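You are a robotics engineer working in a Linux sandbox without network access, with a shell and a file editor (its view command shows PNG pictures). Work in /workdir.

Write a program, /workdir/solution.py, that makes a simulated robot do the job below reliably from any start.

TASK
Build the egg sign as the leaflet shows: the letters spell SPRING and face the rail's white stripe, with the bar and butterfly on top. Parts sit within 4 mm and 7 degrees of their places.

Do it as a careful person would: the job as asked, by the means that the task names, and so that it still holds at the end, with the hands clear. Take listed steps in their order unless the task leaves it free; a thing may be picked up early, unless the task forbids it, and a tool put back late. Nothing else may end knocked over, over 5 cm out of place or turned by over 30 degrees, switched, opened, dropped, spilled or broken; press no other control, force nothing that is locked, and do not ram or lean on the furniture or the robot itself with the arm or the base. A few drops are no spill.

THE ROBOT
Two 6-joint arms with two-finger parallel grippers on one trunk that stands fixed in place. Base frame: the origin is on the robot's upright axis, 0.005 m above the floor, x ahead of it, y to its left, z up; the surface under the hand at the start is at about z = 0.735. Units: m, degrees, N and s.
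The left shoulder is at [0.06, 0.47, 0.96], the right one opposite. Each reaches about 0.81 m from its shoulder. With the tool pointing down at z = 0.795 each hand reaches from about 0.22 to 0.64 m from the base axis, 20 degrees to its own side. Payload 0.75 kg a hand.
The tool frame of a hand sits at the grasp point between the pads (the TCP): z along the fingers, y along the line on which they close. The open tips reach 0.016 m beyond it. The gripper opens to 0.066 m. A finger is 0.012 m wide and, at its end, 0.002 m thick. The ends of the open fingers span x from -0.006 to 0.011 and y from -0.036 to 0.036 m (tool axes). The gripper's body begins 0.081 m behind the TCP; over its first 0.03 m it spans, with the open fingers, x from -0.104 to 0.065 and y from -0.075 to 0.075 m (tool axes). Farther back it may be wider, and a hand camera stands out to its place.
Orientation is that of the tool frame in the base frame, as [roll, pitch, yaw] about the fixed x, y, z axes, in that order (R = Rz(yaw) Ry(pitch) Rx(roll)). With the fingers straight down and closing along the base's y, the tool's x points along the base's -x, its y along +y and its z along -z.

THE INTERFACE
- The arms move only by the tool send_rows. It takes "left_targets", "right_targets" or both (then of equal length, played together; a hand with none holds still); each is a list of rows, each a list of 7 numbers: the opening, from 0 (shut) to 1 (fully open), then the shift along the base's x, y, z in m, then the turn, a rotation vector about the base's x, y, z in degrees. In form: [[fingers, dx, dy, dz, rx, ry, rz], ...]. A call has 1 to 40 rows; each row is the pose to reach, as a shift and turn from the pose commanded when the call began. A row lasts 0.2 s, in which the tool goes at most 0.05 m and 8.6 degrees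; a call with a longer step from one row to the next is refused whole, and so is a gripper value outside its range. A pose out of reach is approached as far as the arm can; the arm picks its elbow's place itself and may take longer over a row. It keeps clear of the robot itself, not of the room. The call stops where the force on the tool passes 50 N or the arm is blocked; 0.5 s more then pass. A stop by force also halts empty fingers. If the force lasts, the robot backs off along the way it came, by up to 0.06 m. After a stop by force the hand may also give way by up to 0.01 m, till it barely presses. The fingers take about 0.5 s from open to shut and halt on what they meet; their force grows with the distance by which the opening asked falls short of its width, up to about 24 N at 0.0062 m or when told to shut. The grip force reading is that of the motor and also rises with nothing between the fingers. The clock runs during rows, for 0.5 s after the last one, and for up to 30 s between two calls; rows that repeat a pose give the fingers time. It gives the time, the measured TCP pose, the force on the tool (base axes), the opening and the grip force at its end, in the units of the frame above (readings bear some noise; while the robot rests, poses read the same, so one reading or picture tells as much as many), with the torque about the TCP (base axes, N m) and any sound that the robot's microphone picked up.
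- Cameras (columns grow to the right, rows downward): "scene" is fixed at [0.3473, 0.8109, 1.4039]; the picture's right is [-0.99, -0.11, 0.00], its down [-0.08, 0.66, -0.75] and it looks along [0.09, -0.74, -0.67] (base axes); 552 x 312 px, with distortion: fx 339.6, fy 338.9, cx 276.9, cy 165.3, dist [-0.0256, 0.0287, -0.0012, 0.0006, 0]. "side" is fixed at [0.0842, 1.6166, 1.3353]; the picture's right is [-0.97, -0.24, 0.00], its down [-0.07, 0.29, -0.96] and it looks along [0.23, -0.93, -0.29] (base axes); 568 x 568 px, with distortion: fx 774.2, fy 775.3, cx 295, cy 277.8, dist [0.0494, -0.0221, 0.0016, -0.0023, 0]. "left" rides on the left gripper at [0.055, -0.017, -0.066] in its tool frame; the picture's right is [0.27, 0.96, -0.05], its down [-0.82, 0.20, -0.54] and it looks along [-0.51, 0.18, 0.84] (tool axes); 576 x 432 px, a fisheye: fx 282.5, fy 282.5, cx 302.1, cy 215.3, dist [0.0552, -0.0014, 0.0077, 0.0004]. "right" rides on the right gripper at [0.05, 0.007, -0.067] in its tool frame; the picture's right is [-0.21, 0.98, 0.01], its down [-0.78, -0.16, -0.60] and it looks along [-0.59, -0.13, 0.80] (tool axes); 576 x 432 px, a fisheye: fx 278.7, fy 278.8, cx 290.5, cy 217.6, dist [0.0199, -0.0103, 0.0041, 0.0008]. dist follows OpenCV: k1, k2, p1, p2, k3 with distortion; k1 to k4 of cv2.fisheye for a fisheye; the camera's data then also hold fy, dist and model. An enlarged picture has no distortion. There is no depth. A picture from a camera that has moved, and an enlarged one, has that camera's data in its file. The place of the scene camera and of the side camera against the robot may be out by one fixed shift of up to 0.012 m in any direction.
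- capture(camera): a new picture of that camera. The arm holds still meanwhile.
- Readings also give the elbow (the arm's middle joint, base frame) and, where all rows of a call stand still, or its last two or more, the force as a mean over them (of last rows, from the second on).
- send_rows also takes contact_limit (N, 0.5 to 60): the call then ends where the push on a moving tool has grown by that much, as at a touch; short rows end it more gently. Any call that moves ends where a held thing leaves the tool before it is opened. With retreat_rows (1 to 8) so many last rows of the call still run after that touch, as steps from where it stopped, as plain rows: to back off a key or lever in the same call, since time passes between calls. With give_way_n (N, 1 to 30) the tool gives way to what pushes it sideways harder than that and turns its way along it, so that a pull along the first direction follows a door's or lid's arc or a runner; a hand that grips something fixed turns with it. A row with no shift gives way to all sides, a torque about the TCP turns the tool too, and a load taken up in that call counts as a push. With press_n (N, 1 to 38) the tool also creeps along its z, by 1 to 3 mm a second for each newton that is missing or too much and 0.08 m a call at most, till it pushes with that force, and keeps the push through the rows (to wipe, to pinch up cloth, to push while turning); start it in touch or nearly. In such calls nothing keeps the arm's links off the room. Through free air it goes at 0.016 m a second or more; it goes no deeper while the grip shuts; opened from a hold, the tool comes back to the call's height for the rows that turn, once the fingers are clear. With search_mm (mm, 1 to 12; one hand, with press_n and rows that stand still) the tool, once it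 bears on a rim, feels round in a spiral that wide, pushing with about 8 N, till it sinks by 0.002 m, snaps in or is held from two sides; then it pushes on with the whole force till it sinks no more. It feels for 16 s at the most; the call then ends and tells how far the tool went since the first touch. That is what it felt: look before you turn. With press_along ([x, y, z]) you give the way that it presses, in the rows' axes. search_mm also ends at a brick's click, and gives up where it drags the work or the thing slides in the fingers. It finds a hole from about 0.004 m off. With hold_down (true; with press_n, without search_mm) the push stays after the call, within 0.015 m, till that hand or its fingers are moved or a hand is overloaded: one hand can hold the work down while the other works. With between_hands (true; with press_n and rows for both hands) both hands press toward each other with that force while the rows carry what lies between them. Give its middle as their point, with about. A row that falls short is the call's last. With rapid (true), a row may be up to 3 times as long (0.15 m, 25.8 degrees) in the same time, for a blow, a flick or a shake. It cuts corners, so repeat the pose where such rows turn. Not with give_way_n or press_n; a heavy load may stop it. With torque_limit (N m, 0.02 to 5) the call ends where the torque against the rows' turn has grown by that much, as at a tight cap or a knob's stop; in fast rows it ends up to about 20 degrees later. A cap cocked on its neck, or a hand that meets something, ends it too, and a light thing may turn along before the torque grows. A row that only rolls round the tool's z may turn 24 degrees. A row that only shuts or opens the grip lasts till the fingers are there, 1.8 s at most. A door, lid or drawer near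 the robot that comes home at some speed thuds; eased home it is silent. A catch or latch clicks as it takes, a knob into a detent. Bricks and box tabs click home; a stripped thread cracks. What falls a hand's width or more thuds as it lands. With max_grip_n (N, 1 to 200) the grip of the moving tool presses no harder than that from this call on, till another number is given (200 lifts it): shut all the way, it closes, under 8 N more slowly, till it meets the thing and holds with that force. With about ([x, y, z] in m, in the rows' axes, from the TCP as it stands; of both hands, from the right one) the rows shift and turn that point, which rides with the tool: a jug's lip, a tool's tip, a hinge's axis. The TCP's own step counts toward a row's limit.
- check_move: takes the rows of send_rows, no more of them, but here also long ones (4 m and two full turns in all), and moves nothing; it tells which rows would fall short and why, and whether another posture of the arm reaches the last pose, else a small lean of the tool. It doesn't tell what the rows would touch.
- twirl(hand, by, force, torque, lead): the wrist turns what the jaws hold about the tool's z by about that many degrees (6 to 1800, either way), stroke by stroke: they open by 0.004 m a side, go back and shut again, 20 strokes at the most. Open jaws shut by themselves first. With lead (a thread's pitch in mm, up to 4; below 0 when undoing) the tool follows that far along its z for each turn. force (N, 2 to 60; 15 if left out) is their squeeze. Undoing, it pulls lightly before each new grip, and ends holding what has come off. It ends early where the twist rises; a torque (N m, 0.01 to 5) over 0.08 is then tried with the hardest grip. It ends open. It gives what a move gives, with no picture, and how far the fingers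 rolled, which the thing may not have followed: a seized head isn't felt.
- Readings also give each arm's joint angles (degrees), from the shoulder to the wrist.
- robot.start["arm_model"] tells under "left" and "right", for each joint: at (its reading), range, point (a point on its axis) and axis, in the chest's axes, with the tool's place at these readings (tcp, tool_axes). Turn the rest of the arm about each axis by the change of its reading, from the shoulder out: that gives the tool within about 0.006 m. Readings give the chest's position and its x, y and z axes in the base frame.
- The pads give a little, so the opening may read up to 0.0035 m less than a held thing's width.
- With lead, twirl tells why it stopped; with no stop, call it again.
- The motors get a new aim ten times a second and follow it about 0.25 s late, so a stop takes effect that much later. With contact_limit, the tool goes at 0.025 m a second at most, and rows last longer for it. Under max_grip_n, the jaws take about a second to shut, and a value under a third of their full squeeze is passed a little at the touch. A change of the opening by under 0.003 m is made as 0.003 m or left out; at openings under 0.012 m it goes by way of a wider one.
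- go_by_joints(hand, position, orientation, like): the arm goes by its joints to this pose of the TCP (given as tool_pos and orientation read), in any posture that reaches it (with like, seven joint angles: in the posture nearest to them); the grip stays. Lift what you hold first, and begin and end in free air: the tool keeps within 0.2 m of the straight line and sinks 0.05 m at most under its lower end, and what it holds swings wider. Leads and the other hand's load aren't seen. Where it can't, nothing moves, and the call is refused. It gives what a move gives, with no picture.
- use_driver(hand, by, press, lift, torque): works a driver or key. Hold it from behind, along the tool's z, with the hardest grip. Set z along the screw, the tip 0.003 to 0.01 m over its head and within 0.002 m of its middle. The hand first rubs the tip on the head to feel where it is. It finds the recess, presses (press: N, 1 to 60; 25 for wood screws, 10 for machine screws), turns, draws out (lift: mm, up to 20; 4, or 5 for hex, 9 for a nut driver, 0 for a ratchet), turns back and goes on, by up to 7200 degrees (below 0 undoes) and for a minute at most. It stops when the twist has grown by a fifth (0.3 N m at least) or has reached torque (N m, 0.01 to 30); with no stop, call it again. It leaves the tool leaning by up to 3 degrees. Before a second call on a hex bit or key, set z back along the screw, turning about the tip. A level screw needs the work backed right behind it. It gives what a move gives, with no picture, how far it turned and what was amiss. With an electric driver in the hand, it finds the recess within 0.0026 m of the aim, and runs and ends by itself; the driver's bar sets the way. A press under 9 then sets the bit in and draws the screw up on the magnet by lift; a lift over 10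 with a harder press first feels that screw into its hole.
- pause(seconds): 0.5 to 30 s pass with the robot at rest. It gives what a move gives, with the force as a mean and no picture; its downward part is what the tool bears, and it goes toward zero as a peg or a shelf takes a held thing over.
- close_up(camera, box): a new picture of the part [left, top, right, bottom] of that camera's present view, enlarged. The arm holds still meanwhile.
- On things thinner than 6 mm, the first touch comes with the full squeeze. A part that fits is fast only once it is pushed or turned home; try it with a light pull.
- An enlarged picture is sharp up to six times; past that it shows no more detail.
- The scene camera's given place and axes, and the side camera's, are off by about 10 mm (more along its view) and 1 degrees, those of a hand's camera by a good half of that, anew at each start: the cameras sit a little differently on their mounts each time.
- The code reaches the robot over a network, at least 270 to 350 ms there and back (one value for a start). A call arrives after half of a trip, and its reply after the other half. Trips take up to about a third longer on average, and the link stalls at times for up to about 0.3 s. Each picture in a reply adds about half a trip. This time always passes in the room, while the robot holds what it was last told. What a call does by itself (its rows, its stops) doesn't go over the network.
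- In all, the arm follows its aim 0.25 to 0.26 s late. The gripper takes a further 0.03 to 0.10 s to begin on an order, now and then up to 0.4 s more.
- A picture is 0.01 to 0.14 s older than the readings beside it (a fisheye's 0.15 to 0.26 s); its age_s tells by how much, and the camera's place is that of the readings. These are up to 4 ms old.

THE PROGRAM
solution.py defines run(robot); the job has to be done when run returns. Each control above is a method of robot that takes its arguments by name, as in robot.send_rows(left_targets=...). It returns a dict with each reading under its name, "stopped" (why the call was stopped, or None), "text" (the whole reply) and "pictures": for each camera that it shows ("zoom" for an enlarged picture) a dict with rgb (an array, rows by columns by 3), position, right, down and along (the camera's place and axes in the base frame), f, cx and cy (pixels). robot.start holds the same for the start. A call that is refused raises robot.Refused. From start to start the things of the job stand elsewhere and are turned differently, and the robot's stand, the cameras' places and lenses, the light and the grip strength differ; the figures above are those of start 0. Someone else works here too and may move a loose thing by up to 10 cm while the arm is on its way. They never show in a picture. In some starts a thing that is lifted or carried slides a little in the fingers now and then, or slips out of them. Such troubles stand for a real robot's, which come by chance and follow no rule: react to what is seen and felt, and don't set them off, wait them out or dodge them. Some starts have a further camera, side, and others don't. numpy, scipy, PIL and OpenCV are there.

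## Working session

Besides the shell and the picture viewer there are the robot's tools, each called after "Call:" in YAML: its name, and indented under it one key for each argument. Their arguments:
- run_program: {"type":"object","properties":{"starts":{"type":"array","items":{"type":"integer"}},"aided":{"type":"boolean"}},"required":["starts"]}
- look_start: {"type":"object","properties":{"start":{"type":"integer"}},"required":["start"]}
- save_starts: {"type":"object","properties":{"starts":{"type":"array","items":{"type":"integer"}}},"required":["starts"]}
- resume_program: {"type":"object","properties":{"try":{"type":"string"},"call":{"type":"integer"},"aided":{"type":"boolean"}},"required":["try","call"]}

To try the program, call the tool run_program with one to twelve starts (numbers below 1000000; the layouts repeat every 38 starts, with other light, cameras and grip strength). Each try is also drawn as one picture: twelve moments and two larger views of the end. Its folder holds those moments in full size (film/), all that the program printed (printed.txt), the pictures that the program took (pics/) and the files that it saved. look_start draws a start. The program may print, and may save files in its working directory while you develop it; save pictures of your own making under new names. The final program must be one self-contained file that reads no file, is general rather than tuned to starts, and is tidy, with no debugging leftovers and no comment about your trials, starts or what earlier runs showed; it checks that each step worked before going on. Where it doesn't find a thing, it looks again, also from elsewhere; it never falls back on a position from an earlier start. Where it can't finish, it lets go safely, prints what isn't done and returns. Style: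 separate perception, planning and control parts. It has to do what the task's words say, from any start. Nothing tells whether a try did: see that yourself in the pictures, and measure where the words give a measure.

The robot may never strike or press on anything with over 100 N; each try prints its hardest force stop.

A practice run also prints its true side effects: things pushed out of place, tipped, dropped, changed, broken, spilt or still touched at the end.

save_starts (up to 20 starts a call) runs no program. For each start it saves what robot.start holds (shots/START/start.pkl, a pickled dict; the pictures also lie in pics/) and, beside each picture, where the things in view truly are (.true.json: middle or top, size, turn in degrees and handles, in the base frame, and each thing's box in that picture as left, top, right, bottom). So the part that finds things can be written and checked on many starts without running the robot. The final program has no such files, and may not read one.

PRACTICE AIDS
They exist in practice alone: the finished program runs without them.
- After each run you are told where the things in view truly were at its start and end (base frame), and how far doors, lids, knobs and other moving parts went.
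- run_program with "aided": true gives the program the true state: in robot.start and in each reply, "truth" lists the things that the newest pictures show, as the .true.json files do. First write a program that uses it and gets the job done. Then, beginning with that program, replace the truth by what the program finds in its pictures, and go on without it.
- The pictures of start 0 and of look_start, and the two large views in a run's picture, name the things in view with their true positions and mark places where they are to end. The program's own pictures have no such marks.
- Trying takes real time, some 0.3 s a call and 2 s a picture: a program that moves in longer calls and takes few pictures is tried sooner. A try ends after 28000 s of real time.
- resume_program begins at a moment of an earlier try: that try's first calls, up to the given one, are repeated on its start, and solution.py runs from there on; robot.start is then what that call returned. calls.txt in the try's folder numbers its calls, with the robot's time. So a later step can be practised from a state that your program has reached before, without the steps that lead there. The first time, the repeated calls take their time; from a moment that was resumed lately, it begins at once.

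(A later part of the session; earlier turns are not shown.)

```bash
cd /workdir; cat src/d_fit.py
```

```text
# ====================================================================== perception: pictures and edges

# Each paint: log(red / green), log(blue / green), how far its hue may be off, and its least and most
# brightness against the table's. These are first guesses; each body's own paint is measured once it is found.
PAINTS = {
    'brown': (0.25, -0.26, 0.3, 0.10, 0.70),
    'pine': (0.17, -0.38, 0.3, 0.35, 1.15),
    'white': (0.03, -0.06, 0.5, 0.38, 1.60),
    'black': (0.05, -0.05, 0.9, 0.00, 0.42),
    'pink': (0.40, 0.06, 0.3, 0.28, 1.30),
    'yellow': (0.12, -0.74, 0.2, 0.28, 1.30),
    'blue': (-0.26, 0.19, 0.3, 0.28, 1.30),
    'green': (-0.24, -0.33, 0.3, 0.28, 1.30),
    'purple': (0.19, 0.31, 0.3, 0.28, 1.30),
    'orange': (0.35, -0.43, 0.3, 0.28, 1.30),
}


def sample(image, pixels):
    flat = np.asarray(pixels, np.float32).reshape(-1, 2)
    width = 1024
    grid = np.resize(flat, (len(flat) // width + 1, width, 2))
    values = cv2.remap(image, grid, None, cv2.INTER_LINEAR, borderMode=cv2.BORDER_REPLICATE)
    return values.reshape(-1, *image.shape[2:])[:len(flat)].reshape(*np.shape(pixels)[:-1], *image.shape[2:])


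def chroma(colours):
    logs = np.log(colours + 0.02)
    return np.stack([logs[..., 0] - logs[..., 1], logs[..., 2] - logs[..., 1]], -1)


def likeness(colours, paint):
    """From 0 to 1; `paint` is a row of PAINTS, or an array of rows."""
    paint = np.asarray(paint, np.float32)
    depth, hue, miss = norm(paint[..., :2]), unit(paint[..., :2]), chroma(colours) - paint[..., :2]
    off = (((miss * hue).sum(-1) / (0.06 + 0.35 * depth)) ** 2
           + ((miss[..., 0] * hue[..., 1] - miss[..., 1] * hue[..., 0]) / (0.05 + paint[..., 2] * depth)) ** 2)
    light = colours.mean(-1)
    beyond = np.maximum(np.maximum(paint[..., 3] / (light + 1e-3), light / paint[..., 4]) - 1, 0)
    return 1 / (1 + off ** 2 / 2 + (5 * beyond) ** 2)


def paint_of(body, name=None):
    name = name or body.shape.paint
    return body.paints.get(name, PAINTS[name])


def table_colour(rgb):
    """The colour of the light, nearly grey surface that fills most of a wide picture."""
    colours = cv2.resize(rgb, None, fx=0.2, fy=0.2, interpolation=cv2.INTER_AREA).reshape(-1, 3).astype(float)
    least = colours.min(1)
    return np.median(colours[least >= np.percentile(least, 85)], axis=0)


class View:
    """A picture with its lens and the frame of its camera. Colours are given against the table's."""

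    def __init__(self, picture, camera, covers, wide=None):
        rgb = np.ascontiguousarray(picture['rgb'])
        self.camera, self.covers = camera, covers
        self.size = np.array(rgb.shape[1::-1])
        self.focal = np.array([picture['f'], picture.get('fy', picture['f'])])
        self.centre = np.array([picture['cx'], picture['cy']])
        self.fisheye = picture.get('model') == 'fisheye'
        self.angles = np.linspace(0, 1.5 if self.fisheye else 1.1, 1500)
        k = picture.get('dist', np.zeros(5))
        if self.fisheye:
            self.radii = self.angles * np.polyval([k[3], k[2], k[1], k[0], 1], self.angles ** 2)
        else:
            self.radii = np.tan(self.angles) * np.polyval([k[1], k[0], 1], np.tan(self.angles) ** 2)
        image = cv2.GaussianBlur(rgb.astype(np.float32), (0, 0), 0.7)
        self.image = image / np.float32(table_colour(rgb) if wide is None else self.exposure(image, wide))

    def exposure(self, image, wide):
        """What the table's colour would be in this enlarged picture, judged by the wide one."""
        pixels = np.stack(np.meshgrid(*(np.linspace(10, size - 10, 24) for size in self.size)), -1).reshape(-1, 2)
        known = sample(wide.image, wide.project(carry(self.camera.pose, self.rays(pixels))))
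        light = known.mean(1) >= min(0.35, np.median(known.mean(1)))
        return np.median((sample(image, pixels)[light] + 1) / (known[light] + 0.005), axis=0)

    def project(self, points):
        local = carry(inverse(self.camera.pose), points)
        radius = np.interp(np.arctan2(norm(local[..., :2]), local[..., 2]), self.angles, self.radii)
        return unit(local[..., :2]) * radius[..., None] * self.focal + self.centre

    def rays(self, pixels):
        """In the camera's axes."""
        flat = (np.asarray(pixels) - self.centre) / self.focal
        angle = np.interp(norm(flat), self.radii, self.angles)[..., None]
        return np.concatenate([unit(flat) * np.sin(angle), np.cos(angle)], -1)

    def contains(self, pixels, border=4):
        inside = ((pixels >= border) & (pixels < self.size - border)).all(-1)
        if self.fisheye:
            inside &= norm(pixels - self.size / 2) < 0.5 * self.size[0]
        return inside

    def sees(self, points, bodies, owner=None):
        """Which points are in the picture and hidden neither by these bodies nor by the hands."""
        seen = self.contains(self.project(points))
        for body in dict.fromkeys([*bodies, *self.covers]):
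            back = inverse(body.drawing)
            margin = -0.1 if body is owner else 0.8
            seen[seen] = ~body.shape.hides(carry(back, self.camera.position), carry(back, points[seen]), margin)
        return seen


class Outline:
    """The edges of one body that one view should show, and where it does show them."""

    def __init__(self, view, body, others, spacing=5.0):
        self.view, self.body = view, body
        eye = carry(inverse(body.drawing), view.camera.position)
        edges = body.shape.edges(eye, spacing / view.focal[0])
        seen = view.sees(carry(body.drawing, edges[0]), [body, *others], body)
        self.points, self.tangents, self.away, self.shade, paints = (column[seen] for column in edges)
        self.paints = np.array([paint_of(body, paint) for paint in paints], np.float32).reshape(-1, 5)
        distance = norm(self.points - eye).mean() if len(self) else np.inf
        self.blur = max(1.0, 0.25 * view.focal[0] / distance)
        self.project()

    def __len__(self):
        return len(self.points)

    def project(self):
        points = [self.points, self.points + self.tangents * 0.1, self.points + self.away * 0.1]
        self.pixels, ahead, aside = self.view.project(carry(self.body.drawing, points))
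        self.along = unit(ahead - self.pixels)
        normals = self.along[:, ::-1] * (1, -1)
        self.normals = normals * np.sign((normals * (aside - self.pixels)).sum(1))[:, None]

    def strength(self, inner, outer, some=slice(None)):
        """How much pairs of colours, (..., edge point, 3), look like the two sides of these edges."""
        change = (outer - inner) / (0.15 + (outer + inner).mean(-1, keepdims=True) / 2)
        lighter = change.mean(-1)
        contrast = np.sqrt(lighter ** 2 + 2 * ((change - lighter[..., None]) ** 2).sum(-1))
        contrast = np.where(self.shade[some] == 0, contrast, np.maximum(lighter * self.shade[some], 0))
        goes_on = 0.7 * likeness(outer, self.paints[some]) * (self.shade[some] == 0)
        return contrast ** 2 / (contrast ** 2 + 0.02) * likeness(inner, self.paints[some]) * (1 - goes_on)

    def note(self, pixels, along, weights):
        """Keeps where the edges were found, as the planes through them and the camera."""
        self.planes = unit(np.cross(self.view.rays(pixels - along), self.view.rays(pixels + along)))
        self.weights = weights

    def locate(self, reach):
        """Seeks the outline as a whole, shifted by up to `reach` pixels and turned a little."""
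        step = max(1.5, reach / 15)
        steps = np.arange(-(reach // step), reach // step + 1) * step
        offsets = np.stack(np.meshgrid(steps, steps), -1).reshape(-1, 2)
        offsets = offsets[norm(offsets) <= reach]
        some = slice(None, None, len(self) // 90 + 1)
        middle = self.pixels.mean(0)
        most = 0.6 * reach / self.view.focal[0]
        count = int(most * norm(self.pixels - middle).mean() / step / 1.5 + 0.5)
        options = []
        for angle in np.arange(-count, count + 1) * most / (count + 0.5):
            rotation = turn(Z * angle)[:2, :2].T
            pixels = (self.pixels - middle) @ rotation + middle
            gap = max(2.0, 0.8 * step) * self.normals[some]
            sides = [sample(self.view.image, pixels[some] + offsets[:, None] + side * gap) for side in (-1, 1)]
            score = self.strength(*sides, some).mean(1) * (1 - 0.2 * (norm(offsets) / reach) ** 2)
            options.append((score.max(), pixels + offsets[score.argmax()], self.along @ rotation))
        score, pixels, along = max(options, key=lambda option: option[0])
        self.note(pixels, along, np.full(len(self), score ** 2))

    def match(self, reach):
        """Seeks each edge point by itself, within `reach` pixels."""
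        steps = np.arange(-int(reach) - 4, int(reach) + 5)
        lines = self.pixels + steps[:, None, None] * self.normals
        colours = sum(sample(self.view.image, lines + k * self.along) for k in (-1.2, 0, 1.2)) / 3
        slope = norm(colours[2:] - colours[:-2])
        before, here, after = slope[1:-3], slope[2:-2], slope[3:-1]
        strength = self.strength((colours[:-6] + colours[1:-5]) / 2, (colours[5:-1] + colours[6:]) / 2)
        strength = strength * ((here >= before) & (here > after))
        steep = np.sqrt(here / (here.max(0) + 1e-9))
        best = (strength * steep * np.exp(-0.7 * (steps[3:-3, None] / reach) ** 2)).argmax(0), np.arange(len(self))
        fine = 0.5 * (after - before)[best] / np.maximum((2 * here - before - after)[best], 1e-9)
        self.offsets = steps[3:-3][best[0]] + np.clip(fine, -0.5, 0.5)
        weights = np.where(strength[best] > 0.1, strength[best], 0)
        self.note(self.pixels + self.offsets[:, None] * self.normals, self.along, weights)

    def agreement(self):
        """Which edge points the picture shows where they should be."""
        tolerance = 1.5 * self.blur
        self.project()
        self.match(tolerance + 1)
        return (self.weights > 0) & (np.abs(self.offsets) < tolerance)

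    def relative_pose(self):
        return (inverse(self.view.camera.pose) @ self.body.drawing)[:3].ravel()

    def equations(self):
        """The matrix that turns the relative pose into the misses, in pixels."""
        distance = norm(carry(self.body.drawing, self.points) - self.view.camera.position)
        rows = self.planes[:, :, None] * np.c_[self.points, np.ones(len(self))][:, None, :]
        return rows.reshape(-1, 12) * (self.view.focal[0] / distance)[:, None]


class Belief:
    """All that perception estimates (calibration, scale, poses), with its joint covariance.
    Each fit to new pictures is one step of an iterated Kalman filter."""

    def __init__(self):
        self.sizes = {}
        self.covariance = np.zeros((0, 0))

    def places(self):
        ends = np.cumsum(list(self.sizes.values()))
        return {unknown: np.arange(end - size, end) for (unknown, size), end in zip(self.sizes.items(), ends)}

    def drop(self, unknown):
        if unknown in self.sizes:
            place = self.places()[unknown]
            self.covariance = np.delete(np.delete(self.covariance, place, 0), place, 1)
            del self.sizes[unknown]

    def doubt(self, unknown, spread):
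        """Adds to the uncertainty of something, or begins to estimate it."""
        if unknown not in self.sizes:
            self.sizes[unknown] = len(spread)
            self.covariance = np.pad(self.covariance, (0, len(spread)))
        more = np.zeros(len(self.covariance))
        more[self.places()[unknown]] = np.square(spread)
        self.covariance = self.covariance + np.diag(more)

    def renew(self, unknown, spread):
        self.drop(unknown)
        self.doubt(unknown, spread)

    def tie(self, body, camera, free):
        """Notes that a body's place was taken from a camera, and so is off by as much as the camera is."""
        seen = inverse(camera.pose) @ body.pose
        follows = np.eye(len(self.covariance))
        places = self.places()
        for unknown, place in places.items():
            state = unknown.state
            for column, step in zip(place, 1e-5 * np.eye(len(place)) if unknown is not body else []):
                unknown.step_from(state, step)
                change = inverse(body.pose) @ camera.pose @ seen
                follows[places[body], column] = free * np.r_[change[:3, 3], change[[2, 0, 1], [1, 2, 0]]] / 1e-5
            unknown.state = state
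        self.covariance = follows @ self.covariance @ follows.T

    def spread(self, unknown):
        return np.sqrt(np.maximum(self.covariance.diagonal()[self.places()[unknown]], 0))

    def snapshot(self):
        return {unknown: unknown.state for unknown in self.sizes}, dict(self.sizes), self.covariance

    def restore(self, snapshot):
        for unknown, state in snapshot[0].items():
            unknown.state = state
        self.sizes, self.covariance = dict(snapshot[1]), snapshot[2]

    def slopes(self, outlines):
        """How the outlines' relative poses change with each estimated number."""
        def relative_poses(unknown, step):
            state = unknown.state
            unknown.step_from(state, step)
            result = np.array([outline.relative_pose() for outline in touched])
            unknown.state = state
            return result

        now = np.array([outline.relative_pose() for outline in outlines])
        slopes = np.zeros((len(outlines), 12, len(self.covariance)))
        for unknown, place in self.places().items():
            touched = outlines
            changed = np.flatnonzero(norm(relative_poses(unknown, np.full(len(place), 1e-3)) - now) > 1e-10)
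            touched = [outlines[k] for k in changed]
            for column, step in zip(place, 1e-5 * np.eye(len(place)) if touched else []):
                slopes[changed, :, column] = (relative_poses(unknown, step) - now[changed]) / 1e-5
        return slopes


class Fit:
    """Moves a belief so that each body lies on its edges in its view."""

    def __init__(self, belief, pairs, others):
        self.belief, self.pairs, self.others = belief, pairs, others
        self.start = belief.snapshot()[0]
        variances, axes = np.linalg.eigh(belief.covariance)
        self.root = axes * np.sqrt(np.maximum(variances, 0))
        self.values = np.zeros(len(variances))
        self.normal = np.eye(len(variances))
        self.outlines = {}

    def run(self):
        if not self.draw():
            return self
        reach = self.reaches()
        rough = {pair: max(2.0, min(reach[pair], 110) / 12) for pair, outline in self.outlines.items()
                 if reach[pair] > 7 and len(outline) >= 25}
        for pair in rough:
            self.outlines[pair].locate(min(reach[pair], 110))
        if rough:
            self.adjust(rough)
            self.adjust(rough)
            if not self.draw():
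                return self
        reach = {pair: np.clip(pixels + 2 * rough.get(pair, 0), 4, 22) for pair, pixels in self.reaches().items()}
        for stage in range(6):
            if stage == 3 and not self.draw():
                break
            reach = {pair: max(2.5, reach.get(pair, 4) * (0.6 if stage else 1)) for pair in self.outlines}
            for pair, outline in self.outlines.items():
                outline.project()
                outline.match(reach[pair])
            self.adjust({pair: max(0.4 * pixels, self.outlines[pair].blur) for pair, pixels in reach.items()})
        self.belief.covariance = self.root @ np.linalg.solve(self.normal, self.root.T)
        return self

    def draw(self):
        outlines = {pair: Outline(*pair, self.others) for pair in self.pairs}
        self.outlines = {pair: outline for pair, outline in outlines.items() if len(outline) > 3}
        if self.outlines:
            self.slopes = dict(zip(self.outlines, self.belief.slopes(list(self.outlines.values())) @ self.root))
        return bool(self.outlines)

    def reaches(self):
        """How many pixels from where it is expected each outline may lie."""
        root = np.linalg.cholesky(inverse(self.normal))
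        result = {}
        for pair, outline in self.outlines.items():
            outline.note(outline.pixels, outline.along, None)
            result[pair] = 2.5 * np.percentile(norm(outline.equations() @ (self.slopes[pair] @ root)), 85)
        return result

    def adjust(self, tolerances):
        """One robust least-squares step toward the edges that were found."""
        outlines = [self.outlines[pair] for pair in tolerances]
        rows = [outline.equations() for outline in outlines]
        misses = [row @ outline.relative_pose() for row, outline in zip(rows, outlines)]
        step = np.zeros(len(self.values))
        for wider in (30, 8, 3, 1.5, 1, 1):
            self.normal, pull = np.eye(len(step)), self.values.copy()
            for (pair, tolerance), outline, row, miss in zip(tolerances.items(), outlines, rows, misses):
                slope = self.slopes[pair]
                left = (miss + row @ (slope @ step)) / (wider * tolerance)
                weighted = row.T * (outline.weights / (1 + left ** 2) ** 2 / (1.5 * tolerance) ** 2)
                self.normal += slope.T @ (weighted @ row) @ slope
                pull += slope.T @ (weighted @ miss)
            step = -np.linalg.solve(self.normal, pull)
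        self.values += step
        change = self.root @ self.values
        for unknown, place in self.belief.places().items():
            unknown.step_from(self.start[unknown], change[place])

    def agreement(self, bodies):
        """The share of these bodies' edge points that are where they should be, and how many were looked at."""
        hits = [outline.agreement() for outline in self.outlines.values() if outline.body in bodies]
        count = sum(map(len, hits))
        return sum(map(np.sum, hits)) / max(count, 1), count
```

```bash
cd /workdir; cat src/e_see.py
```

```text
# ====================================================================== perception: the things

TABLE_HEIGHT = 0.735
EGG_PAINTS = ('pink', 'yellow', 'blue', 'green', 'purple', 'orange')
CELL = 5 * MM
GRID = np.stack(np.meshgrid(np.arange(0.15, 0.95, CELL), np.arange(-0.8, 0.8, CELL), indexing='ij'), -1)
HALF_TURN = turn(Z * np.pi)


def sliding(mm, degrees):
    return spreads((mm, mm, 0), (0, 0, degrees))


IN_SEAT = spreads((0.5, 0.5, 0.3), (0.7, 0.7, 2))


class World:
    """The things of the job, and which of them have a known place."""

    def __init__(self):
        self.scale = Numbers([1.0])
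        self.table = Frame(shift(z=TABLE_HEIGHT))
        self.rail = Body('rail', rail_shape(), self.scale)
        self.letter_board = Body('letter board', letter_board_shape(), self.scale)
        self.spindle_board = Body('spindle board', spindle_board_shape(), self.scale)
        self.eggs = [Body('egg ' + letter, egg_shape(paint), self.scale) for letter, paint in zip(WORD, EGG_PAINTS)]
        self.spindles = [Body('spindle %d' % number, spindle_shape(), self.scale) for number in (1, 2)]
        self.bar = Body('bar', bar_shape(), self.scale)
        self.butterfly = Body('butterfly', butterfly_shape(), self.scale)
        self.bases = [self.rail, self.letter_board, self.spindle_board]
        self.known = []

    @property
    def height(self):
        return self.table.position[2]

    def group(self, body):
        """A body and all that stands on it."""
        return [body] + [other for other in self.known if other is not body and other.rides_on(body)]

    def occupant(self, seat):
        return next((body for body in self.known if body.carrier is seat.body and (body.parent.place == seat.place).all()), None)

    def rests(self, body):
        """The ways in which a body may lie about, as poses over the table."""
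        if body in self.bases:
            return [np.eye(4)]
        if body is self.bar:
            return [shift(z=18 * body.mm), shift(z=15 * body.mm) @ turn(X * 90 * DEG)]
        if body in self.spindles:
            return [shift(z=12 * body.mm) @ turn(X * 90 * DEG)]
        return [shift(z=8 * body.mm) @ turn(X * 90 * DEG)]


def top_view(views, paint, height, others):
    """How much each cell of the grid looks like the paint at that height, and which cells are seen."""
    points = level(GRID.reshape(-1, 2), height)
    total, count = np.zeros((2, len(points)), np.float32)
    for view in views:
        seen = view.sees(points, others)
        total[seen] += likeness(sample(view.image, view.project(points[seen])), paint)
        count += seen
    return (total / np.maximum(count, 1)).reshape(GRID.shape[:2]), np.minimum(count, 1).reshape(GRID.shape[:2])


def patches(like, seen, footprint, sizes):
    """The best places for a patch of this outline in a top view, as (score, size, pose)."""
    planes = ConvexHull(footprint).equations
    reach = int((norm(footprint).max() * max(sizes) + 25 * MM) / CELL)
    offsets = np.stack(np.meshgrid(*[np.arange(-reach, reach + 1) * CELL] * 2, indexing='ij'), -1)
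    best, best_size, best_yaw = np.zeros((3, *like.shape))
    for size, yaw in itertools.product(sizes, np.linspace(0, np.pi, int(np.clip(1.3 * reach, 12, 45)), endpoint=False)):
        outside = (offsets @ about_z(yaw)[:2, :2] @ planes[:, :2].T + size * planes[:, 2]).max(-1)
        means = []
        for mask in (outside < -1 * MM, (outside > 4 * MM) & (outside < 22 * MM)):
            kernel = np.float32(mask / mask.sum())
            means += [cv2.filter2D(image, -1, kernel, borderType=cv2.BORDER_CONSTANT) for image in (like, seen)]
        inner, inner_seen, ring, ring_seen = np.maximum(means, 1e-3)
        score = (inner / inner_seen - ring / ring_seen) * np.sqrt(inner_seen) * (np.minimum(inner_seen, ring_seen) > 0.5)
        best_size[score > best], best_yaw[score > best] = size, yaw
        best = np.maximum(best, score)
    found = []
    for _ in range(4):
        cell = np.unravel_index(best.argmax(), best.shape)
        found.append((best[cell], best_size[cell], flat_pose(*GRID[cell], best_yaw[cell])))
        best[norm(GRID - GRID[cell]) < 0.4 * reach * CELL] = 0
    return found


class Eyes:
    """Takes pictures with the hands' cameras and keeps the world and the arms' calibration up to date."""

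    def __init__(self, robot, arms, world):
        self.robot, self.arms, self.world = robot, arms, world
        self.belief = Belief()
        self.belief.doubt(world.scale, [0.05])
        self.belief.doubt(world.table, spreads((0, 0, 10), (0.05, 0.05, 0)))
        for arm in arms:
            self.belief.doubt(arm.errors, np.r_[1.3, 1.0, 1.0, 4, 2, 4, 0, 0.5, 0.5, 0.3, 0.3, 0] * DEG)
            self.belief.doubt(arm.mount, spreads((4, 4, 9), 0.6))
        self.stances = {}

    # ---- pictures

    def picture(self, arm):
        last, stance = self.stances.get(arm), arm.stance
        if last is not stance:
            self.belief.drop(last)
            self.belief.doubt(stance, spreads(0.25, 0.04))
            travel = norm(stance.angles - last.angles) if last else 0.0
            self.belief.doubt(arm.errors, np.r_[1, 1, 1, 2, 2, 2, np.zeros(6)] * 0.04 * DEG * np.sqrt(travel))
            self.stances[arm] = stance
        picture = self.robot.capture(camera=arm.side)['pictures'][arm.side]
        view = View(picture, stance.camera, stance.bodies[:3] + arm.other.stance.bodies)
        if last is None:
            self.fit([view], stance.fingers)
        return view

    def close_up(self, arm, wide, points):
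        """An enlarged picture of these points, in a list; none where they are out of sight."""
        pixels = wide.project(points)
        middle = (pixels.min(0) + pixels.max(0)) / 2
        half = np.clip(np.ptp(pixels, axis=0).max() / 2 + 8, 40, 160)
        if not wide.contains(middle):
            return []
        middle = np.clip(middle, half, wide.size - half)
        reply = self.robot.close_up(camera=arm.side, box=np.r_[middle - half, middle + half].tolist())
        return [View(reply['pictures']['zoom'], wide.camera, wide.covers, wide)]

    def pictures(self, arms, subjects=()):
        views = []
        for arm in arms:
            wide = self.picture(arm)
            views += [wide] + [view for points in subjects for view in self.close_up(arm, wide, points)]
        return views

    # ---- following what is known

    def fit(self, views, bodies):
        return Fit(self.belief, list(itertools.product(views, bodies)), self.world.known).run()

    def place(self, body, where, parent, spread):
        body.put(where, parent)
        self.belief.renew(body, spread)
        if body not in self.world.known:
            self.world.known.append(body)

    def jostle(self, body):
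        """Allows for a touch, which may have shifted the body and what it stands on."""
        while body.carrier is not None:
            self.belief.doubt(body, IN_SEAT)
            body = body.carrier
        self.belief.doubt(body, sliding(1.5, 0.7))

    def turn_over(self, body, half_turn):
        """Corrects which way round a body of even outline is thought to be."""
        body.state = body.state @ half_turn
        signs = np.ones(len(self.belief.covariance))
        signs[self.belief.places()[body]] = np.tile(half_turn.diagonal()[:3].round(), 2)
        self.belief.covariance = self.belief.covariance * np.outer(signs, signs)

    def forget(self, body):
        self.belief.drop(body)
        if body in self.world.known:
            self.world.known.remove(body)

    def update(self, views, wanted):
        """Fits the known things to new pictures. Those of the wanted ones that aren't where they were are sought
        anew; gives those that weren't found."""
        world = self.world
        before = self.belief.snapshot()
        fit = self.fit(views, world.known)
        scores = {body: fit.agreement(world.group(body)) for body in world.known if body.carrier is None}
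        log('scores', **{body.name[:3]: '%.0f/%d' % (100 * share, count) for body, (share, count) in scores.items() if count})
        amiss = [body for body, (share, count) in scores.items() if count > 0 and share < 0.68]
        if amiss:
            self.belief.restore(before)
            self.fit(views, [body for body in world.known if not any(map(body.rides_on, amiss))])
        return [body for body in amiss if any(other.rides_on(body) for other in wanted) and scores[body][1] > 40
                and not (body.parent is world.table and self.find(body, views, scores[body][0] + 0.1))]

    # ---- finding

    def guesses(self, body, views):
        """Sizes and poses at which a patch of the body's paint and outline is seen, the likeliest first."""
        world = self.world
        sizes = (0.92, 1.0, 1.08) if self.belief.spread(world.scale)[0] > 0.04 else (1.0,)
        others = [other for other in world.known if not other.rides_on(body)]
        found = []
        for rest in world.rests(body):
            corners = carry(rest, body.shape.corners * body.mm)
            middle = (corners.min(0) + corners.max(0))[:2] / 2
            top = carry(rest, body.shape.pieces[0][3] * body.mm)[:, 2].max()
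            maps = top_view(views, paint_of(body), world.height + top, others)
            for score, size, where in patches(*maps, corners[:, :2] - middle, sizes):
                found += [(score, size, world.table.pose @ where @ spin @ shift(*-middle) @ rest)
                          for spin in (np.eye(4), HALF_TURN)]
        found.sort(key=lambda guess: -guess[0])
        return [(size, where) for score, size, where in found[:8] if score > max(0.25, 0.7 * found[0][0])]

    def find(self, body, views, least=0.0):
        """Seeks a body anywhere on the table. Tells whether it was found."""
        world = self.world
        before, old = self.belief.snapshot(), (body.state, body.parent)
        spread = sliding(10, 4) if body in world.bases else spreads(6, (12, 4, 4))
        best, best_score = None, 0
        for size, where in self.guesses(body, views):
            world.scale.state = world.scale.state * size
            body.put(where, world.table)
            self.belief.renew(body, spread)
            self.belief.tie(body, views[-1].camera, spread > 0)
            share, count = self.fit(views, world.group(body)).agreement(world.group(body))
            if share > max(least, 0.72) and count > 40 and share > best_score:
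                best, best_score = self.belief.snapshot(), share
            self.belief.restore(before)
        if best is None:
            body.state, body.parent = old
            return False
        self.belief.restore(best)
        if body not in world.known:
            world.known.append(body)
        return True

    def calibrate(self, views):
        """Finds the rail in a view that shows all of it, then fits the arms' errors until the other views agree."""
        rail = self.world.rail

        def completeness(view):
            return view.sees(carry(rail.drawing, box(np.linspace(-165, 165, 12), (-25, 25), [RAIL_SIZE[2]])), []).mean()

        before, best, fewest = self.belief.snapshot(), None, len(views) // 2
        for seed in views:
            if self.find(rail, [seed], 0.85) and completeness(seed) > 0.9:
                left = sorted((view for view in views if view is not seed), key=completeness, reverse=True)
                for view in left * 2:
                    state = self.belief.snapshot()
                    if view in left and self.fit([view], [rail]).agreement([rail])[0] > 0.82:
                        left.remove(view)
                    else:
                        self.belief.restore(state)
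                misfits = sum(completeness(view) > 0.4 for view in left)
                if misfits < fewest:
                    best, fewest = self.belief.snapshot(), misfits
            self.belief.restore(before)
            if fewest == 0:
                break
        if best is None:
            self.forget(rail)
        else:
            self.belief.restore(best)
        return best is not None

    def colours(self, views, points, bodies=()):
        return np.vstack([sample(view.image, view.project(points[view.sees(points, bodies)])) for view in views])

    def stock(self, board, parts, places, views):
        """Finds by their paints which part stands at which place of a board, and which way round the board is."""
        options = []
        for state in (board.state, board.state @ HALF_TURN):
            board.state = state
            scores = np.zeros((len(parts), len(places)))
            for (row, part), (column, place) in itertools.product(enumerate(parts), enumerate(places)):
                colours = self.colours(views, carry(Seat(board, place).pose, part.shape.core * part.mm))
                scores[row, column] = likeness(colours, paint_of(part)).sum() / max(len(colours), 1)
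            rows, columns = linear_sum_assignment(-scores)
            options.append((scores[rows, columns], columns, state))
        scores, columns, board.state = max(options, key=lambda option: option[0].sum())
        self.belief.doubt(board, sliding(2, 0.5))
        if scores.min() < 0.3:
            return False
        for part, column in zip(parts, columns):
            seat = Seat(board, places[column])
            self.place(part, seat.pose, seat, IN_SEAT)
        return True

    def marked_side(self, body, views):
        """Whether an egg's letter or the bar's slot is on the side where it is thought to be (1), on the other
        side (-1), or not to be seen from here (0)."""
        if body is self.world.bar:
            normal, mark = Z, box(np.linspace(-6, 6, 9), np.linspace(-4, 4, 7), [BAR_SIZE[2] / 2])
            ground = box((-22, -18, -14, 14, 18, 22), (-6, 0, 6), [BAR_SIZE[2] / 2])
        else:
            normal, mark = -Y, box(np.linspace(-9, 9, 13), [-4.2], np.linspace(11, 37, 17))
            ground = upright(ellipse(0, 24, 14.5, 20), -4.2)
        votes = 0.0
        others = [other for other in self.world.known if other is not body]
        for view, side in itertools.product(views, (1, -1)):
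            face = body.drawing * np.r_[np.where(normal == 0, 1, side), 1]
            sight = view.camera.position - body.position
            squareness = unit(sight) @ body.pose[:3, :3] @ normal * side
            detail = squareness * view.focal[0] * MM / norm(sight)
            inner, outer = (self.colours([view], carry(face, points), others) for points in (mark, ground))
            if (squareness > 0.3 and detail > 0.5 and len(inner) > 0.8 * len(mark) and len(outer) > 0.5 * len(ground)
                    and np.median(likeness(outer / outer.mean() * 0.4, paint_of(body))) > 0.15):
                dark = (inner.mean(1) < 0.62 * np.median(outer.mean(1))).mean()
                votes += side * min(detail, 2) * np.clip((dark - 0.08) / 0.08, -1, 1)
        return np.sign(votes) * (abs(votes) > 1)

    def learn_paint(self, body, views):
        others = [other for other in self.world.known if other is not body]
        colours = self.colours(views, carry(body.drawing, body.shape.core), others)
        paint = PAINTS[body.shape.paint]
        colours = colours[likeness(colours, paint) > 0.15]
        if len(colours) > 10 and body.shape.paint != 'white':
            lightest = 1.25 * np.percentile(colours.mean(1), 80) if body.shape.paint == 'brown' else paint[4]
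            body.paints[body.shape.paint] = (*np.median(chroma(colours), axis=0), 0.1, paint[3], lightest)
```

```bash
cd /workdir; cat src/f_room.py src/g_plan.py
```

```text
# ====================================================================== planning: room, routes and viewpoints

# Balls that cover the hand, as (x, y, z, radius) in millimetres; a finger's y counts from its pad.
FINGER_BALLS = np.array([(1, 2, 13, 3), (6.5, 2, 13, 3), (-1, 4.5, 4, 5), (6.5, 4.5, 4, 5), (-4, 7, -7, 7), (7, 7, -7, 7),
                         (-7, 10, -20, 10), (9, 10, -20, 10), (-12, 16, -38, 15), (14, 16, -38, 15),
                         (-13, 18, -62, 19), (14, 18, -62, 19)])
PALM_BALLS = np.array([(0, -52, -101, 26), (0, 52, -101, 26), (0, 0, -110, 38), (42, 0, -104, 25), (-50, 0, -106, 25),
                       (-83, 0, -108, 24), (0, 0, -155, 45), (0, 0, -205, 48)])
CLUTTER_HEIGHT = 0.29
AMPLE = 0.05


def hand_balls(arm, opening):
    finger = FINGER_BALLS * MM + (0, opening / 2, 0, 0)
    return np.vstack([finger, finger * (1, -1, 1, 1), PALM_BALLS * MM,
                      np.r_[carry(arm.mount.state, (0, 0, -12 * MM)), 18 * MM]])


def part_balls(part, in_hand):
    low, high = part.shape.corners.min(0), part.shape.corners.max(0)
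    radius = (high - low).min() / 2
    axes = [np.linspace(a + radius, b - radius, int((b - a - 2 * radius) / 22 + 1.9)) for a, b in zip(low, high)]
    return np.insert(carry(in_hand, box(*axes) * part.mm), 3, radius * part.mm, axis=1)


def arm_balls(arm, tools, balls):
    """The centres, (pose, ball, 3), and the radii of the hand's balls and the forearm's."""
    elbow, wrist, _ = arm.kinematics.links(arm.kinematics.solve(tools)[0])
    hand = balls[:, :3] @ np.swapaxes(tools[:, :3, :3], 1, 2) + tools[:, None, :3, 3]
    forearm = wrist[:, None] + (elbow - wrist)[:, None] * np.array([0.25, 0.5, 0.75, 1.0])[:, None]
    return np.concatenate([hand, forearm], 1), np.r_[balls[:, 3], np.full(4, 0.045)]


def gaps(centres, radii, bodies):
    """For each pose, the least gap between its balls and the bodies; no more than AMPLE."""
    least = np.full(centres.shape[:2], AMPLE)
    for body in bodies:
        local = carry(inverse(body.drawing), centres)
        corners = body.shape.corners
        boxed = norm(local - np.clip(local, corners.min(0), corners.max(0))) * body.mm
        near = np.nonzero(boxed - radii < least)
        distance = body.shape.clearance(local[near]) * body.mm
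        distance = np.where(distance > 0, np.maximum(distance, boxed[near]), distance)
        least[near] = np.minimum(least[near], distance - radii[near[1]])
    return least.min(1)


def beyond(planes, points):
    return (points[..., :2] @ planes[:, :2].T + planes[:, 2]).max(-1)


class Room:
    """Tells how much room a hand has. Only the space over the work and toward the robot is known to be
    free; elsewhere other things may stand, so the hands stay high."""

    def __init__(self, world, arms):
        self.world, self.arms = world, arms
        self.desk = self.free = None
        fingers = [Body('finger', shape, state=shift(y=side * (FULL_OPENING / 2 - 3 * MM))) for side, shape in FINGERS.items()]
        self.fields = {arm: View(arm.robot.start['pictures'][arm.side], arm.mount, fingers) for arm in arms}

    def mark_out(self):
        """Notes the part of the table that the work covers, which is certain to bear."""
        corners = np.vstack([body.corners[:, :2] for body in self.world.known])
        shoulders = [arm.kinematics.shoulder[:2] + (-0.2, 0.15 * arm.sign) for arm in self.arms]
        self.desk = ConvexHull(np.vstack([body.corners[:, :2] for body in self.world.bases])).equations
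        self.free = ConvexHull(np.vstack([corners, shoulders])).equations

    def clutter_gaps(self, centres, radii):
        above = centres[..., 2] - radii - self.world.height - CLUTTER_HEIGHT
        inside = -AMPLE if self.free is None else 0.08 - beyond(self.free, centres) - radii
        return np.minimum(np.maximum(above, inside).min(1), AMPLE)

    def table_gaps(self, centres, radii):
        return (centres[..., 2] - radii).min(1) - self.world.height

    def balls(self, arm):
        balls = hand_balls(arm, arm.opening)
        return balls if arm.held is None else np.vstack([balls, part_balls(arm.held, arm.held.state)])

    def arm_gaps(self, centres, radii, other, tools):
        """The gaps to the other arm at any of these poses, less a margin."""
        theirs, their_radii = arm_balls(other, np.array(tools), self.balls(other))
        big = their_radii > 6 * MM
        theirs, their_radii = theirs[:, big].reshape(-1, 3), np.tile(their_radii[big], len(theirs))
        ours = centres[:, radii > 6 * MM]
        distances = cdist(ours.reshape(-1, 3), theirs) - their_radii
        return (distances.min(1).reshape(ours.shape[:2]) - radii[radii > 6 * MM]).min(1) - 0.03

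    def clearance(self, arm, tools, other_tools=()):
        centres, radii = arm_balls(arm, tools, self.balls(arm))
        bodies = [body for body in self.world.known if body is not arm.held]
        clutter = self.clutter_gaps(centres, radii)
        return np.min([gaps(centres, radii, bodies), self.table_gaps(centres, radii),
                       np.where(clutter > 0, 0.02 + clutter, 0.02 + 0.2 * clutter),
                       self.arm_gaps(centres, radii, arm.other, [arm.other.tool.pose, *other_tools])], axis=0)

    def route(self, arm, goal):
        """Joint waypoints to a pose, raised at the shoulder as far as is needed, and how much room they lack."""
        start, end = arm.true_angles(), arm.kinematics.solve(goal)[0]
        ends = self.clearance(arm, arm.kinematics.tool(np.array([start, end])))
        best = None
        for first, last in sorted(itertools.product((0, 6, 14, 26), repeat=2), key=sum):
            points = np.array([start, start, end, end])
            points[1:3, 1] -= np.array([first, last]) * DEG
            path = np.vstack([np.linspace(a, b, int(np.abs(b - a) @ [1, 1, 1, 0.4, 0.4, 0.3] / (2.5 * DEG)) + 2)
                              for a, b in zip(points, points[1:])])
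            tools = arm.kinematics.tool(path)
            away = norm(tools[:, None, :3, 3] - tools[[0, -1], :3, 3])
            needed = np.minimum((ends - 2 * MM + 0.2 * np.maximum(away - 0.03, 0)).min(1), 0.025)
            lack = max((needed - self.clearance(arm, tools)).max(), 0)
            if best is None or lack < best[1] - 1 * MM:
                best = points[1:], lack
            if best[1] <= 1 * MM:
                break
        return best

    def viewpoint(self, arm, points, cost, other_tools=(), distances=(0.2, 0.27, 0.35, 0.45, 0.58)):
        """A pose from which the hand's camera sees the points; cost(sights, distances) rates the lines of sight."""
        target = points.mean(0)
        bearing, dip, distance, ahead, aside = np.array(list(itertools.product(
            np.arange(-180, 180, 12) * DEG, np.array([22, 32, 45, 60, 78]) * DEG, distances,
            np.array([18, 42]) * DEG, np.array([-30, 0, 30]) * DEG))).T
        eye = arm.mount.state[:3, 3]
        through_gap = ahead > 30 * DEG
        aside = np.where(through_gap, np.where(aside == 0, -eye[1] / 0.1, np.nan), aside)
        in_tool = unit(np.c_[-np.sin(ahead), np.tan(aside), np.cos(ahead)])
        with np.errstate(invalid='ignore'):
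            slope = np.arccos(np.sin(dip) / np.cos(aside))
        heading = bearing - np.arctan2(in_tool[:, 1], np.cos(aside) * np.sin(slope))
        sights = np.c_[np.cos(dip) * np.cos(bearing), np.cos(dip) * np.sin(bearing), -np.sin(dip)]
        rotations = about_z(heading) @ about_y(np.pi - (slope - ahead))
        tools = poses(rotations, target - sights * distance[:, None] - rotations @ eye)
        some = np.flatnonzero(np.isfinite(slope))
        some = some[arm.spare_reach(tools[some]) > 0.015]
        travel = np.abs(arm.kinematics.solve(tools[some])[0] - arm.true_angles()).max(1)
        costs = cost(sights[some], distance[some]) + 0.15 * travel + 0.1 * through_gap[some]
        blockers = self.world.known + arm.other.stance.bodies
        best, best_cost = None, np.inf
        for batch in np.array_split(np.argsort(costs), len(some) // 40 + 1):
            if not len(batch) or costs[batch[0]] > best_cost:
                break
            for k, room in zip(batch, self.clearance(arm, tools[some[batch]], other_tools)):
                if room > 0.025 and costs[k] < best_cost:
                    tool, field = tools[some[k]], self.fields[arm]
                    local = carry(inverse(tool), points)
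                    seen = field.contains(field.project(local), 25) & field.sees(local, [])
                    if costs[k] + 4 * (1 - seen.mean()) < best_cost:
                        seen &= ~self.hidden(carry(tool, eye), points, blockers)
                    if costs[k] + 4 * (1 - seen.mean()) < best_cost:
                        best, best_cost = tool, costs[k] + 4 * (1 - seen.mean())
        return best

    @staticmethod
    def hidden(eye, points, bodies):
        """Which points are hidden by bodies other than those in which they lie."""
        hidden = np.zeros(len(points), bool)
        for body in bodies:
            back = inverse(body.drawing)
            local = carry(back, points)
            hidden |= body.shape.hides(carry(back, eye), local, 1.0) & (body.shape.clearance(local) > 1.5)
        return hidden


# ====================================================================== planning: grasps and slides

PAD = np.array([3, 0, 8]) * MM
UNWORKABLE = 10.0
DETOUR = 4.0


class Grasp:
    """A way to hold a body: the tool's pose in the body's frame, the width between the pads, and how awkward it is."""

    def __init__(self, body, point, turned, width, cost=0.0, spare=16 * MM):
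        self.pose = shift(*(np.array(point) * body.mm)) @ turned @ shift(*-PAD)
        self.width = width * body.mm
        self.opening = min(self.width + spare, FULL_OPENING)
        self.cost = cost


def pinches(body, point, width, headings, leans, cost=0.0, spare=16 * MM):
    return [Grasp(body, point, tool_down(heading * DEG, lean * DEG), width, cost + ((lean - leans[0]) / 45) ** 2, spare)
            for heading in headings for lean in leans]


def turns(count):
    return np.array([turn(Z * 2 * np.pi * k / count) for k in range(count)])


@dataclass(eq=False)
class Step:
    """A part, the seat where it belongs, how deep it sinks in, how it can be held, the turns that leave it
    alike, and the seats where it can be set down to be taken anew."""
    part: Body
    seat: Seat
    depth: float
    grasps: list
    alike: np.ndarray
    stops: list


@dataclass(eq=False)
class Transfer:
    """How a step is done: `take` and `put` are the like turns of the part before and after."""
    cost: float
    step: Step
    arm: Arm
    grasp: Grasp
    take: np.ndarray
    put: np.ndarray


def reach_costs(arm, tools, lift=0.0):
    spare = np.minimum(arm.spare_reach(tools), arm.spare_reach(shift(z=lift) @ tools)) if lift else arm.spare_reach(tools)
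    return np.where(spare > 6 * MM, (np.maximum(0.03 - spare, 0) / 0.024) ** 2, UNWORKABLE + 150 * (6 * MM - spare))


def room_costs(room):
    return np.where(room > 1 * MM, (np.maximum(0.008 - room, 0) / 0.007) ** 2, UNWORKABLE + 500 * (1 * MM - room))


def rim(body, spacing=0.02):
    """Points round a body's footprint, in its own frame."""
    corners = body.shape.corners[:, :2] * body.mm
    hull = corners[ConvexHull(corners).vertices]
    sides = [np.linspace(a, b, int(norm(b - a) / spacing) + 1, endpoint=False) for a, b in zip(hull, np.roll(hull, -1, 0))]
    return level(np.vstack(sides), 4 * MM)


def carry_each(frames, points):
    return points @ np.swapaxes(frames[..., :3, :3], -1, -2) + frames[..., None, :3, 3]


def stand_in(body, where):
    return Body(body.name, body.shape, body.scale, where)


class Planner:
    """Chooses arms and grasps, and where to slide the rail so that the arms can reach."""

    def __init__(self, world, room, arms):
        self.world, self.room, self.arms = world, room, arms

    def steps(self):
        """The leaflet's steps, in its order."""
        world = self.world
        rail, bar, butterfly, mm = world.rail, world.bar, world.butterfly, world.rail.mm
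        top = RAIL_SIZE[2]
        slots = [Seat(rail, (x, 0, top)) for x in SLOT_XS]
        holes = [Seat(rail, (x, 0, top)) for x in (-HOLE_X, HOLE_X)]
        steps = [Step(egg, slot, 14 * mm, pinches(egg, (0, 0, 38), 8, (0, 180), (10, 0, 20, 30, 40, 50)), turns(1),
                      slots + [Seat(world.letter_board, place) for place in EGG_SEATS])
                 for egg, slot in zip(world.eggs, slots)]
        steps += [Step(spindle, hole, PEG * mm,
                       pinches(spindle, (0, 0, SPINDLE_HEIGHT - 7), 16, [0], (20, 5, 35, 45, 55, 65)), turns(24),
                       holes + [Seat(world.spindle_board, place) for place in SPINDLE_SEATS])
                  for spindle, hole in zip(world.spindles, holes)]
        steps.append(Step(bar, Seat(rail, (0, 0, top + SPINDLE_HEIGHT + BAR_SIZE[2] / 2)), PEG * mm,
                          [grasp for x in (0, 20, 40) for grasp in pinches(bar, (x, 0, 4), 24, [0], (0, 12, 24), x / 40)],
                          turns(2), []))
        steps.append(Step(butterfly, Seat(bar, (0, 0, BAR_SIZE[2] / 2)), 10 * mm,
                          pinches(butterfly, (0, 0, 25), 8, [0], (10, 0, 20, 30, 40)), turns(2),
                          [Seat(world.spindle_board, BUTTERFLY_SEAT)]))
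        return steps

    # ---- grasps

    def hand_costs(self, arm, tools, grasps, obstacles):
        """How tight it is for the hand at poses given as (..., grasp, 4, 4)."""
        costs = np.zeros(tools.shape[:-2])
        openings = np.array([grasp.opening for grasp in grasps])
        for opening in set(openings):
            some = tools[..., openings == opening, :, :]
            centres, radii = arm_balls(arm, some.reshape(-1, 4, 4), hand_balls(arm, opening))
            tips = radii < 4 * MM
            radii = np.where(tips, -3 * MM, radii)
            room = np.minimum(gaps(centres, radii, obstacles), self.room.table_gaps(centres, radii))
            clutter = np.minimum(self.room.clutter_gaps(centres, radii) - 0.03, 0)
            costs[..., openings == opening] = (room_costs(room) + np.minimum((clutter / 0.04) ** 2, 3)).reshape(some.shape[:-2])
        return costs

    @staticmethod
    def tools(step, where):
        """The tool's poses, (like turn, grasp, 4, 4), with the part at this pose."""
        return where @ step.alike[:, None] @ np.array([grasp.pose for grasp in step.grasps])

    def holding_costs(self, step, where):
        """What it costs to hold the step's part at this pose, as (arm, like turn, grasp)."""
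        tools = self.tools(step, where)
        obstacles = [body for body in self.world.known if body is not step.part]
        return np.array([self.hand_costs(arm, tools, step.grasps, obstacles) + reach_costs(arm, tools, step.depth + 8 * MM)
                         for arm in self.arms]) + [grasp.cost / 2 for grasp in step.grasps]

    def transfer(self, step, take, put):
        total = take.min(1) + put.min(1)
        arm, grasp = np.unravel_index(total.argmin(), total.shape)
        return Transfer(total.min(), step, self.arms[arm], step.grasps[grasp],
                        step.alike[take[arm, :, grasp].argmin()], step.alike[put[arm, :, grasp].argmin()])

    def next_transfer(self, step):
        """The best way to bring a part to its seat, or to a stop from which it can be brought there."""
        take, put = self.holding_costs(step, step.part.pose), self.holding_costs(step, step.seat.pose)
        best = self.transfer(step, take, put)
        for seat, spin in itertools.product(step.stops if best.cost > DETOUR else [], turns(2)):
            if self.world.occupant(seat) in (None, step.part):
                there = self.holding_costs(step, seat.pose @ spin)
                first = self.transfer(replace(step, seat=seat), take, there)
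                cost = first.cost + self.transfer(step, there, put).cost + DETOUR
                if cost < best.cost:
                    best = replace(first, cost=cost, put=spin @ first.put)
        return best

    def prospects(self, steps, moves):
        """What each step would cost after each of these moves of the rail, as (step, move)."""
        rail, done, result = self.world.rail, {}, []
        for step in steps:
            goal = Seat(done.get(step.seat.body, step.seat.body), step.seat.place).pose
            sign = [*done.values(), *(body for body in self.world.group(rail) if body is not step.part and body not in done)]
            tools = self.tools(step, goal)
            take = self.holding_costs(step, step.part.pose).min(1)
            put = np.stack([(self.hand_costs(arm, tools, step.grasps, sign)
                             + reach_costs(arm, moves[:, None, None] @ tools, step.depth + 8 * MM)).min(1)
                            for arm in self.arms], 1) + [grasp.cost / 2 for grasp in step.grasps]
            by_stop = take.min() + put.min((1, 2)) + (DETOUR if step.part in self.world.eggs else np.inf)
            result.append(np.minimum((take + put).min((1, 2)), by_stop))
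            done[step.part] = stand_in(step.part, goal)
        return np.array(result)

    # ---- sliding the rail

    def handles(self):
        """The rail is too wide for the gripper, so it is held by the wall between an empty slot and its side."""
        rail = self.world.rail
        width, top = (RAIL_SIZE[1] - SLOT_SIZE[1]) / 2, RAIL_SIZE[2]
        return [grasp for x in SLOT_XS if self.world.occupant(Seat(rail, (x, 0, top))) is None for side in (-1, 1)
                for grasp in pinches(rail, (x, side * (RAIL_SIZE[1] - width) / 2, top + 1), width, (0, 180),
                                     (0, 15, 30, 40), abs(x) / 200, 5 * MM)]

    def crowding(self, places):
        """How far the rail at these poses would lack room from other things or stand out over the known table."""
        world = self.world
        points = carry_each(places, rim(world.rail))
        lack = np.maximum(beyond(self.room.desk, points).max(-1) - 0.03, beyond(self.room.desk, places[..., :3, 3]) + 0.03)
        for body in world.known:
            if body is not world.rail and body.parent is world.table:
                lack = np.maximum(lack, 0.015 - beyond(ConvexHull(body.corners[:, :2]).equations, points).min(-1))
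        return lack

    def slide(self, steps):
        """The rail's best slide for the steps to come, as the arm, the handle and the goal; None if none helps."""
        rail = self.world.rail
        now = rail.pose
        offsets = box(np.arange(-0.32, 0.13, 0.02), np.arange(-0.32, 0.33, 0.02), np.arange(-120, 121, 10) * DEG)

        def places(some, share=1.0):
            return poses(about_z(some[:, 2] * share) @ now[:3, :3], now[:3, 3] + level(some[:, :2] * share, 0))

        at_first = max(self.crowding(now[None])[0], 0)
        for share in np.linspace(1, 0.1, 10):
            offsets = offsets[self.crowding(places(offsets, share)) < 1 * MM + (at_first + 5 * MM) * (share < 1)]
        handles = self.handles()
        if not len(offsets) or not handles:
            return None
        held = np.array([handle.pose for handle in handles])
        obstacles = [body for body in self.world.known if body is not rail]
        holding = np.array([self.hand_costs(arm, now @ held, handles, obstacles) + reach_costs(arm, now @ held, 0.02)
                            + np.max([reach_costs(arm, places(offsets, share)[:, None] @ held) for share in (0.3, 0.6, 1)], 0)
                            for arm in self.arms]) + [handle.cost for handle in handles]
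        possible = holding.min((0, 2)) < UNWORKABLE
        if not possible.any():
            return None
        offsets, holding = offsets[possible], holding[:, possible]
        costs = self.prospects(steps, np.concatenate([places(offsets) @ inverse(now), np.eye(4)[None]])).sum(0)
        gains = costs[-1] - costs[:-1] - holding.min((0, 2)) - 3 * norm(offsets[:, :2]) - 1.5 * np.abs(offsets[:, 2])
        best = gains.argmax()
        arm, handle = np.unravel_index(holding[:, best].argmin(), holding[:, best].shape)
        return (self.arms[arm], handles[handle], places(offsets[best:best + 1])[0]) if gains[best] > 3 else None
```

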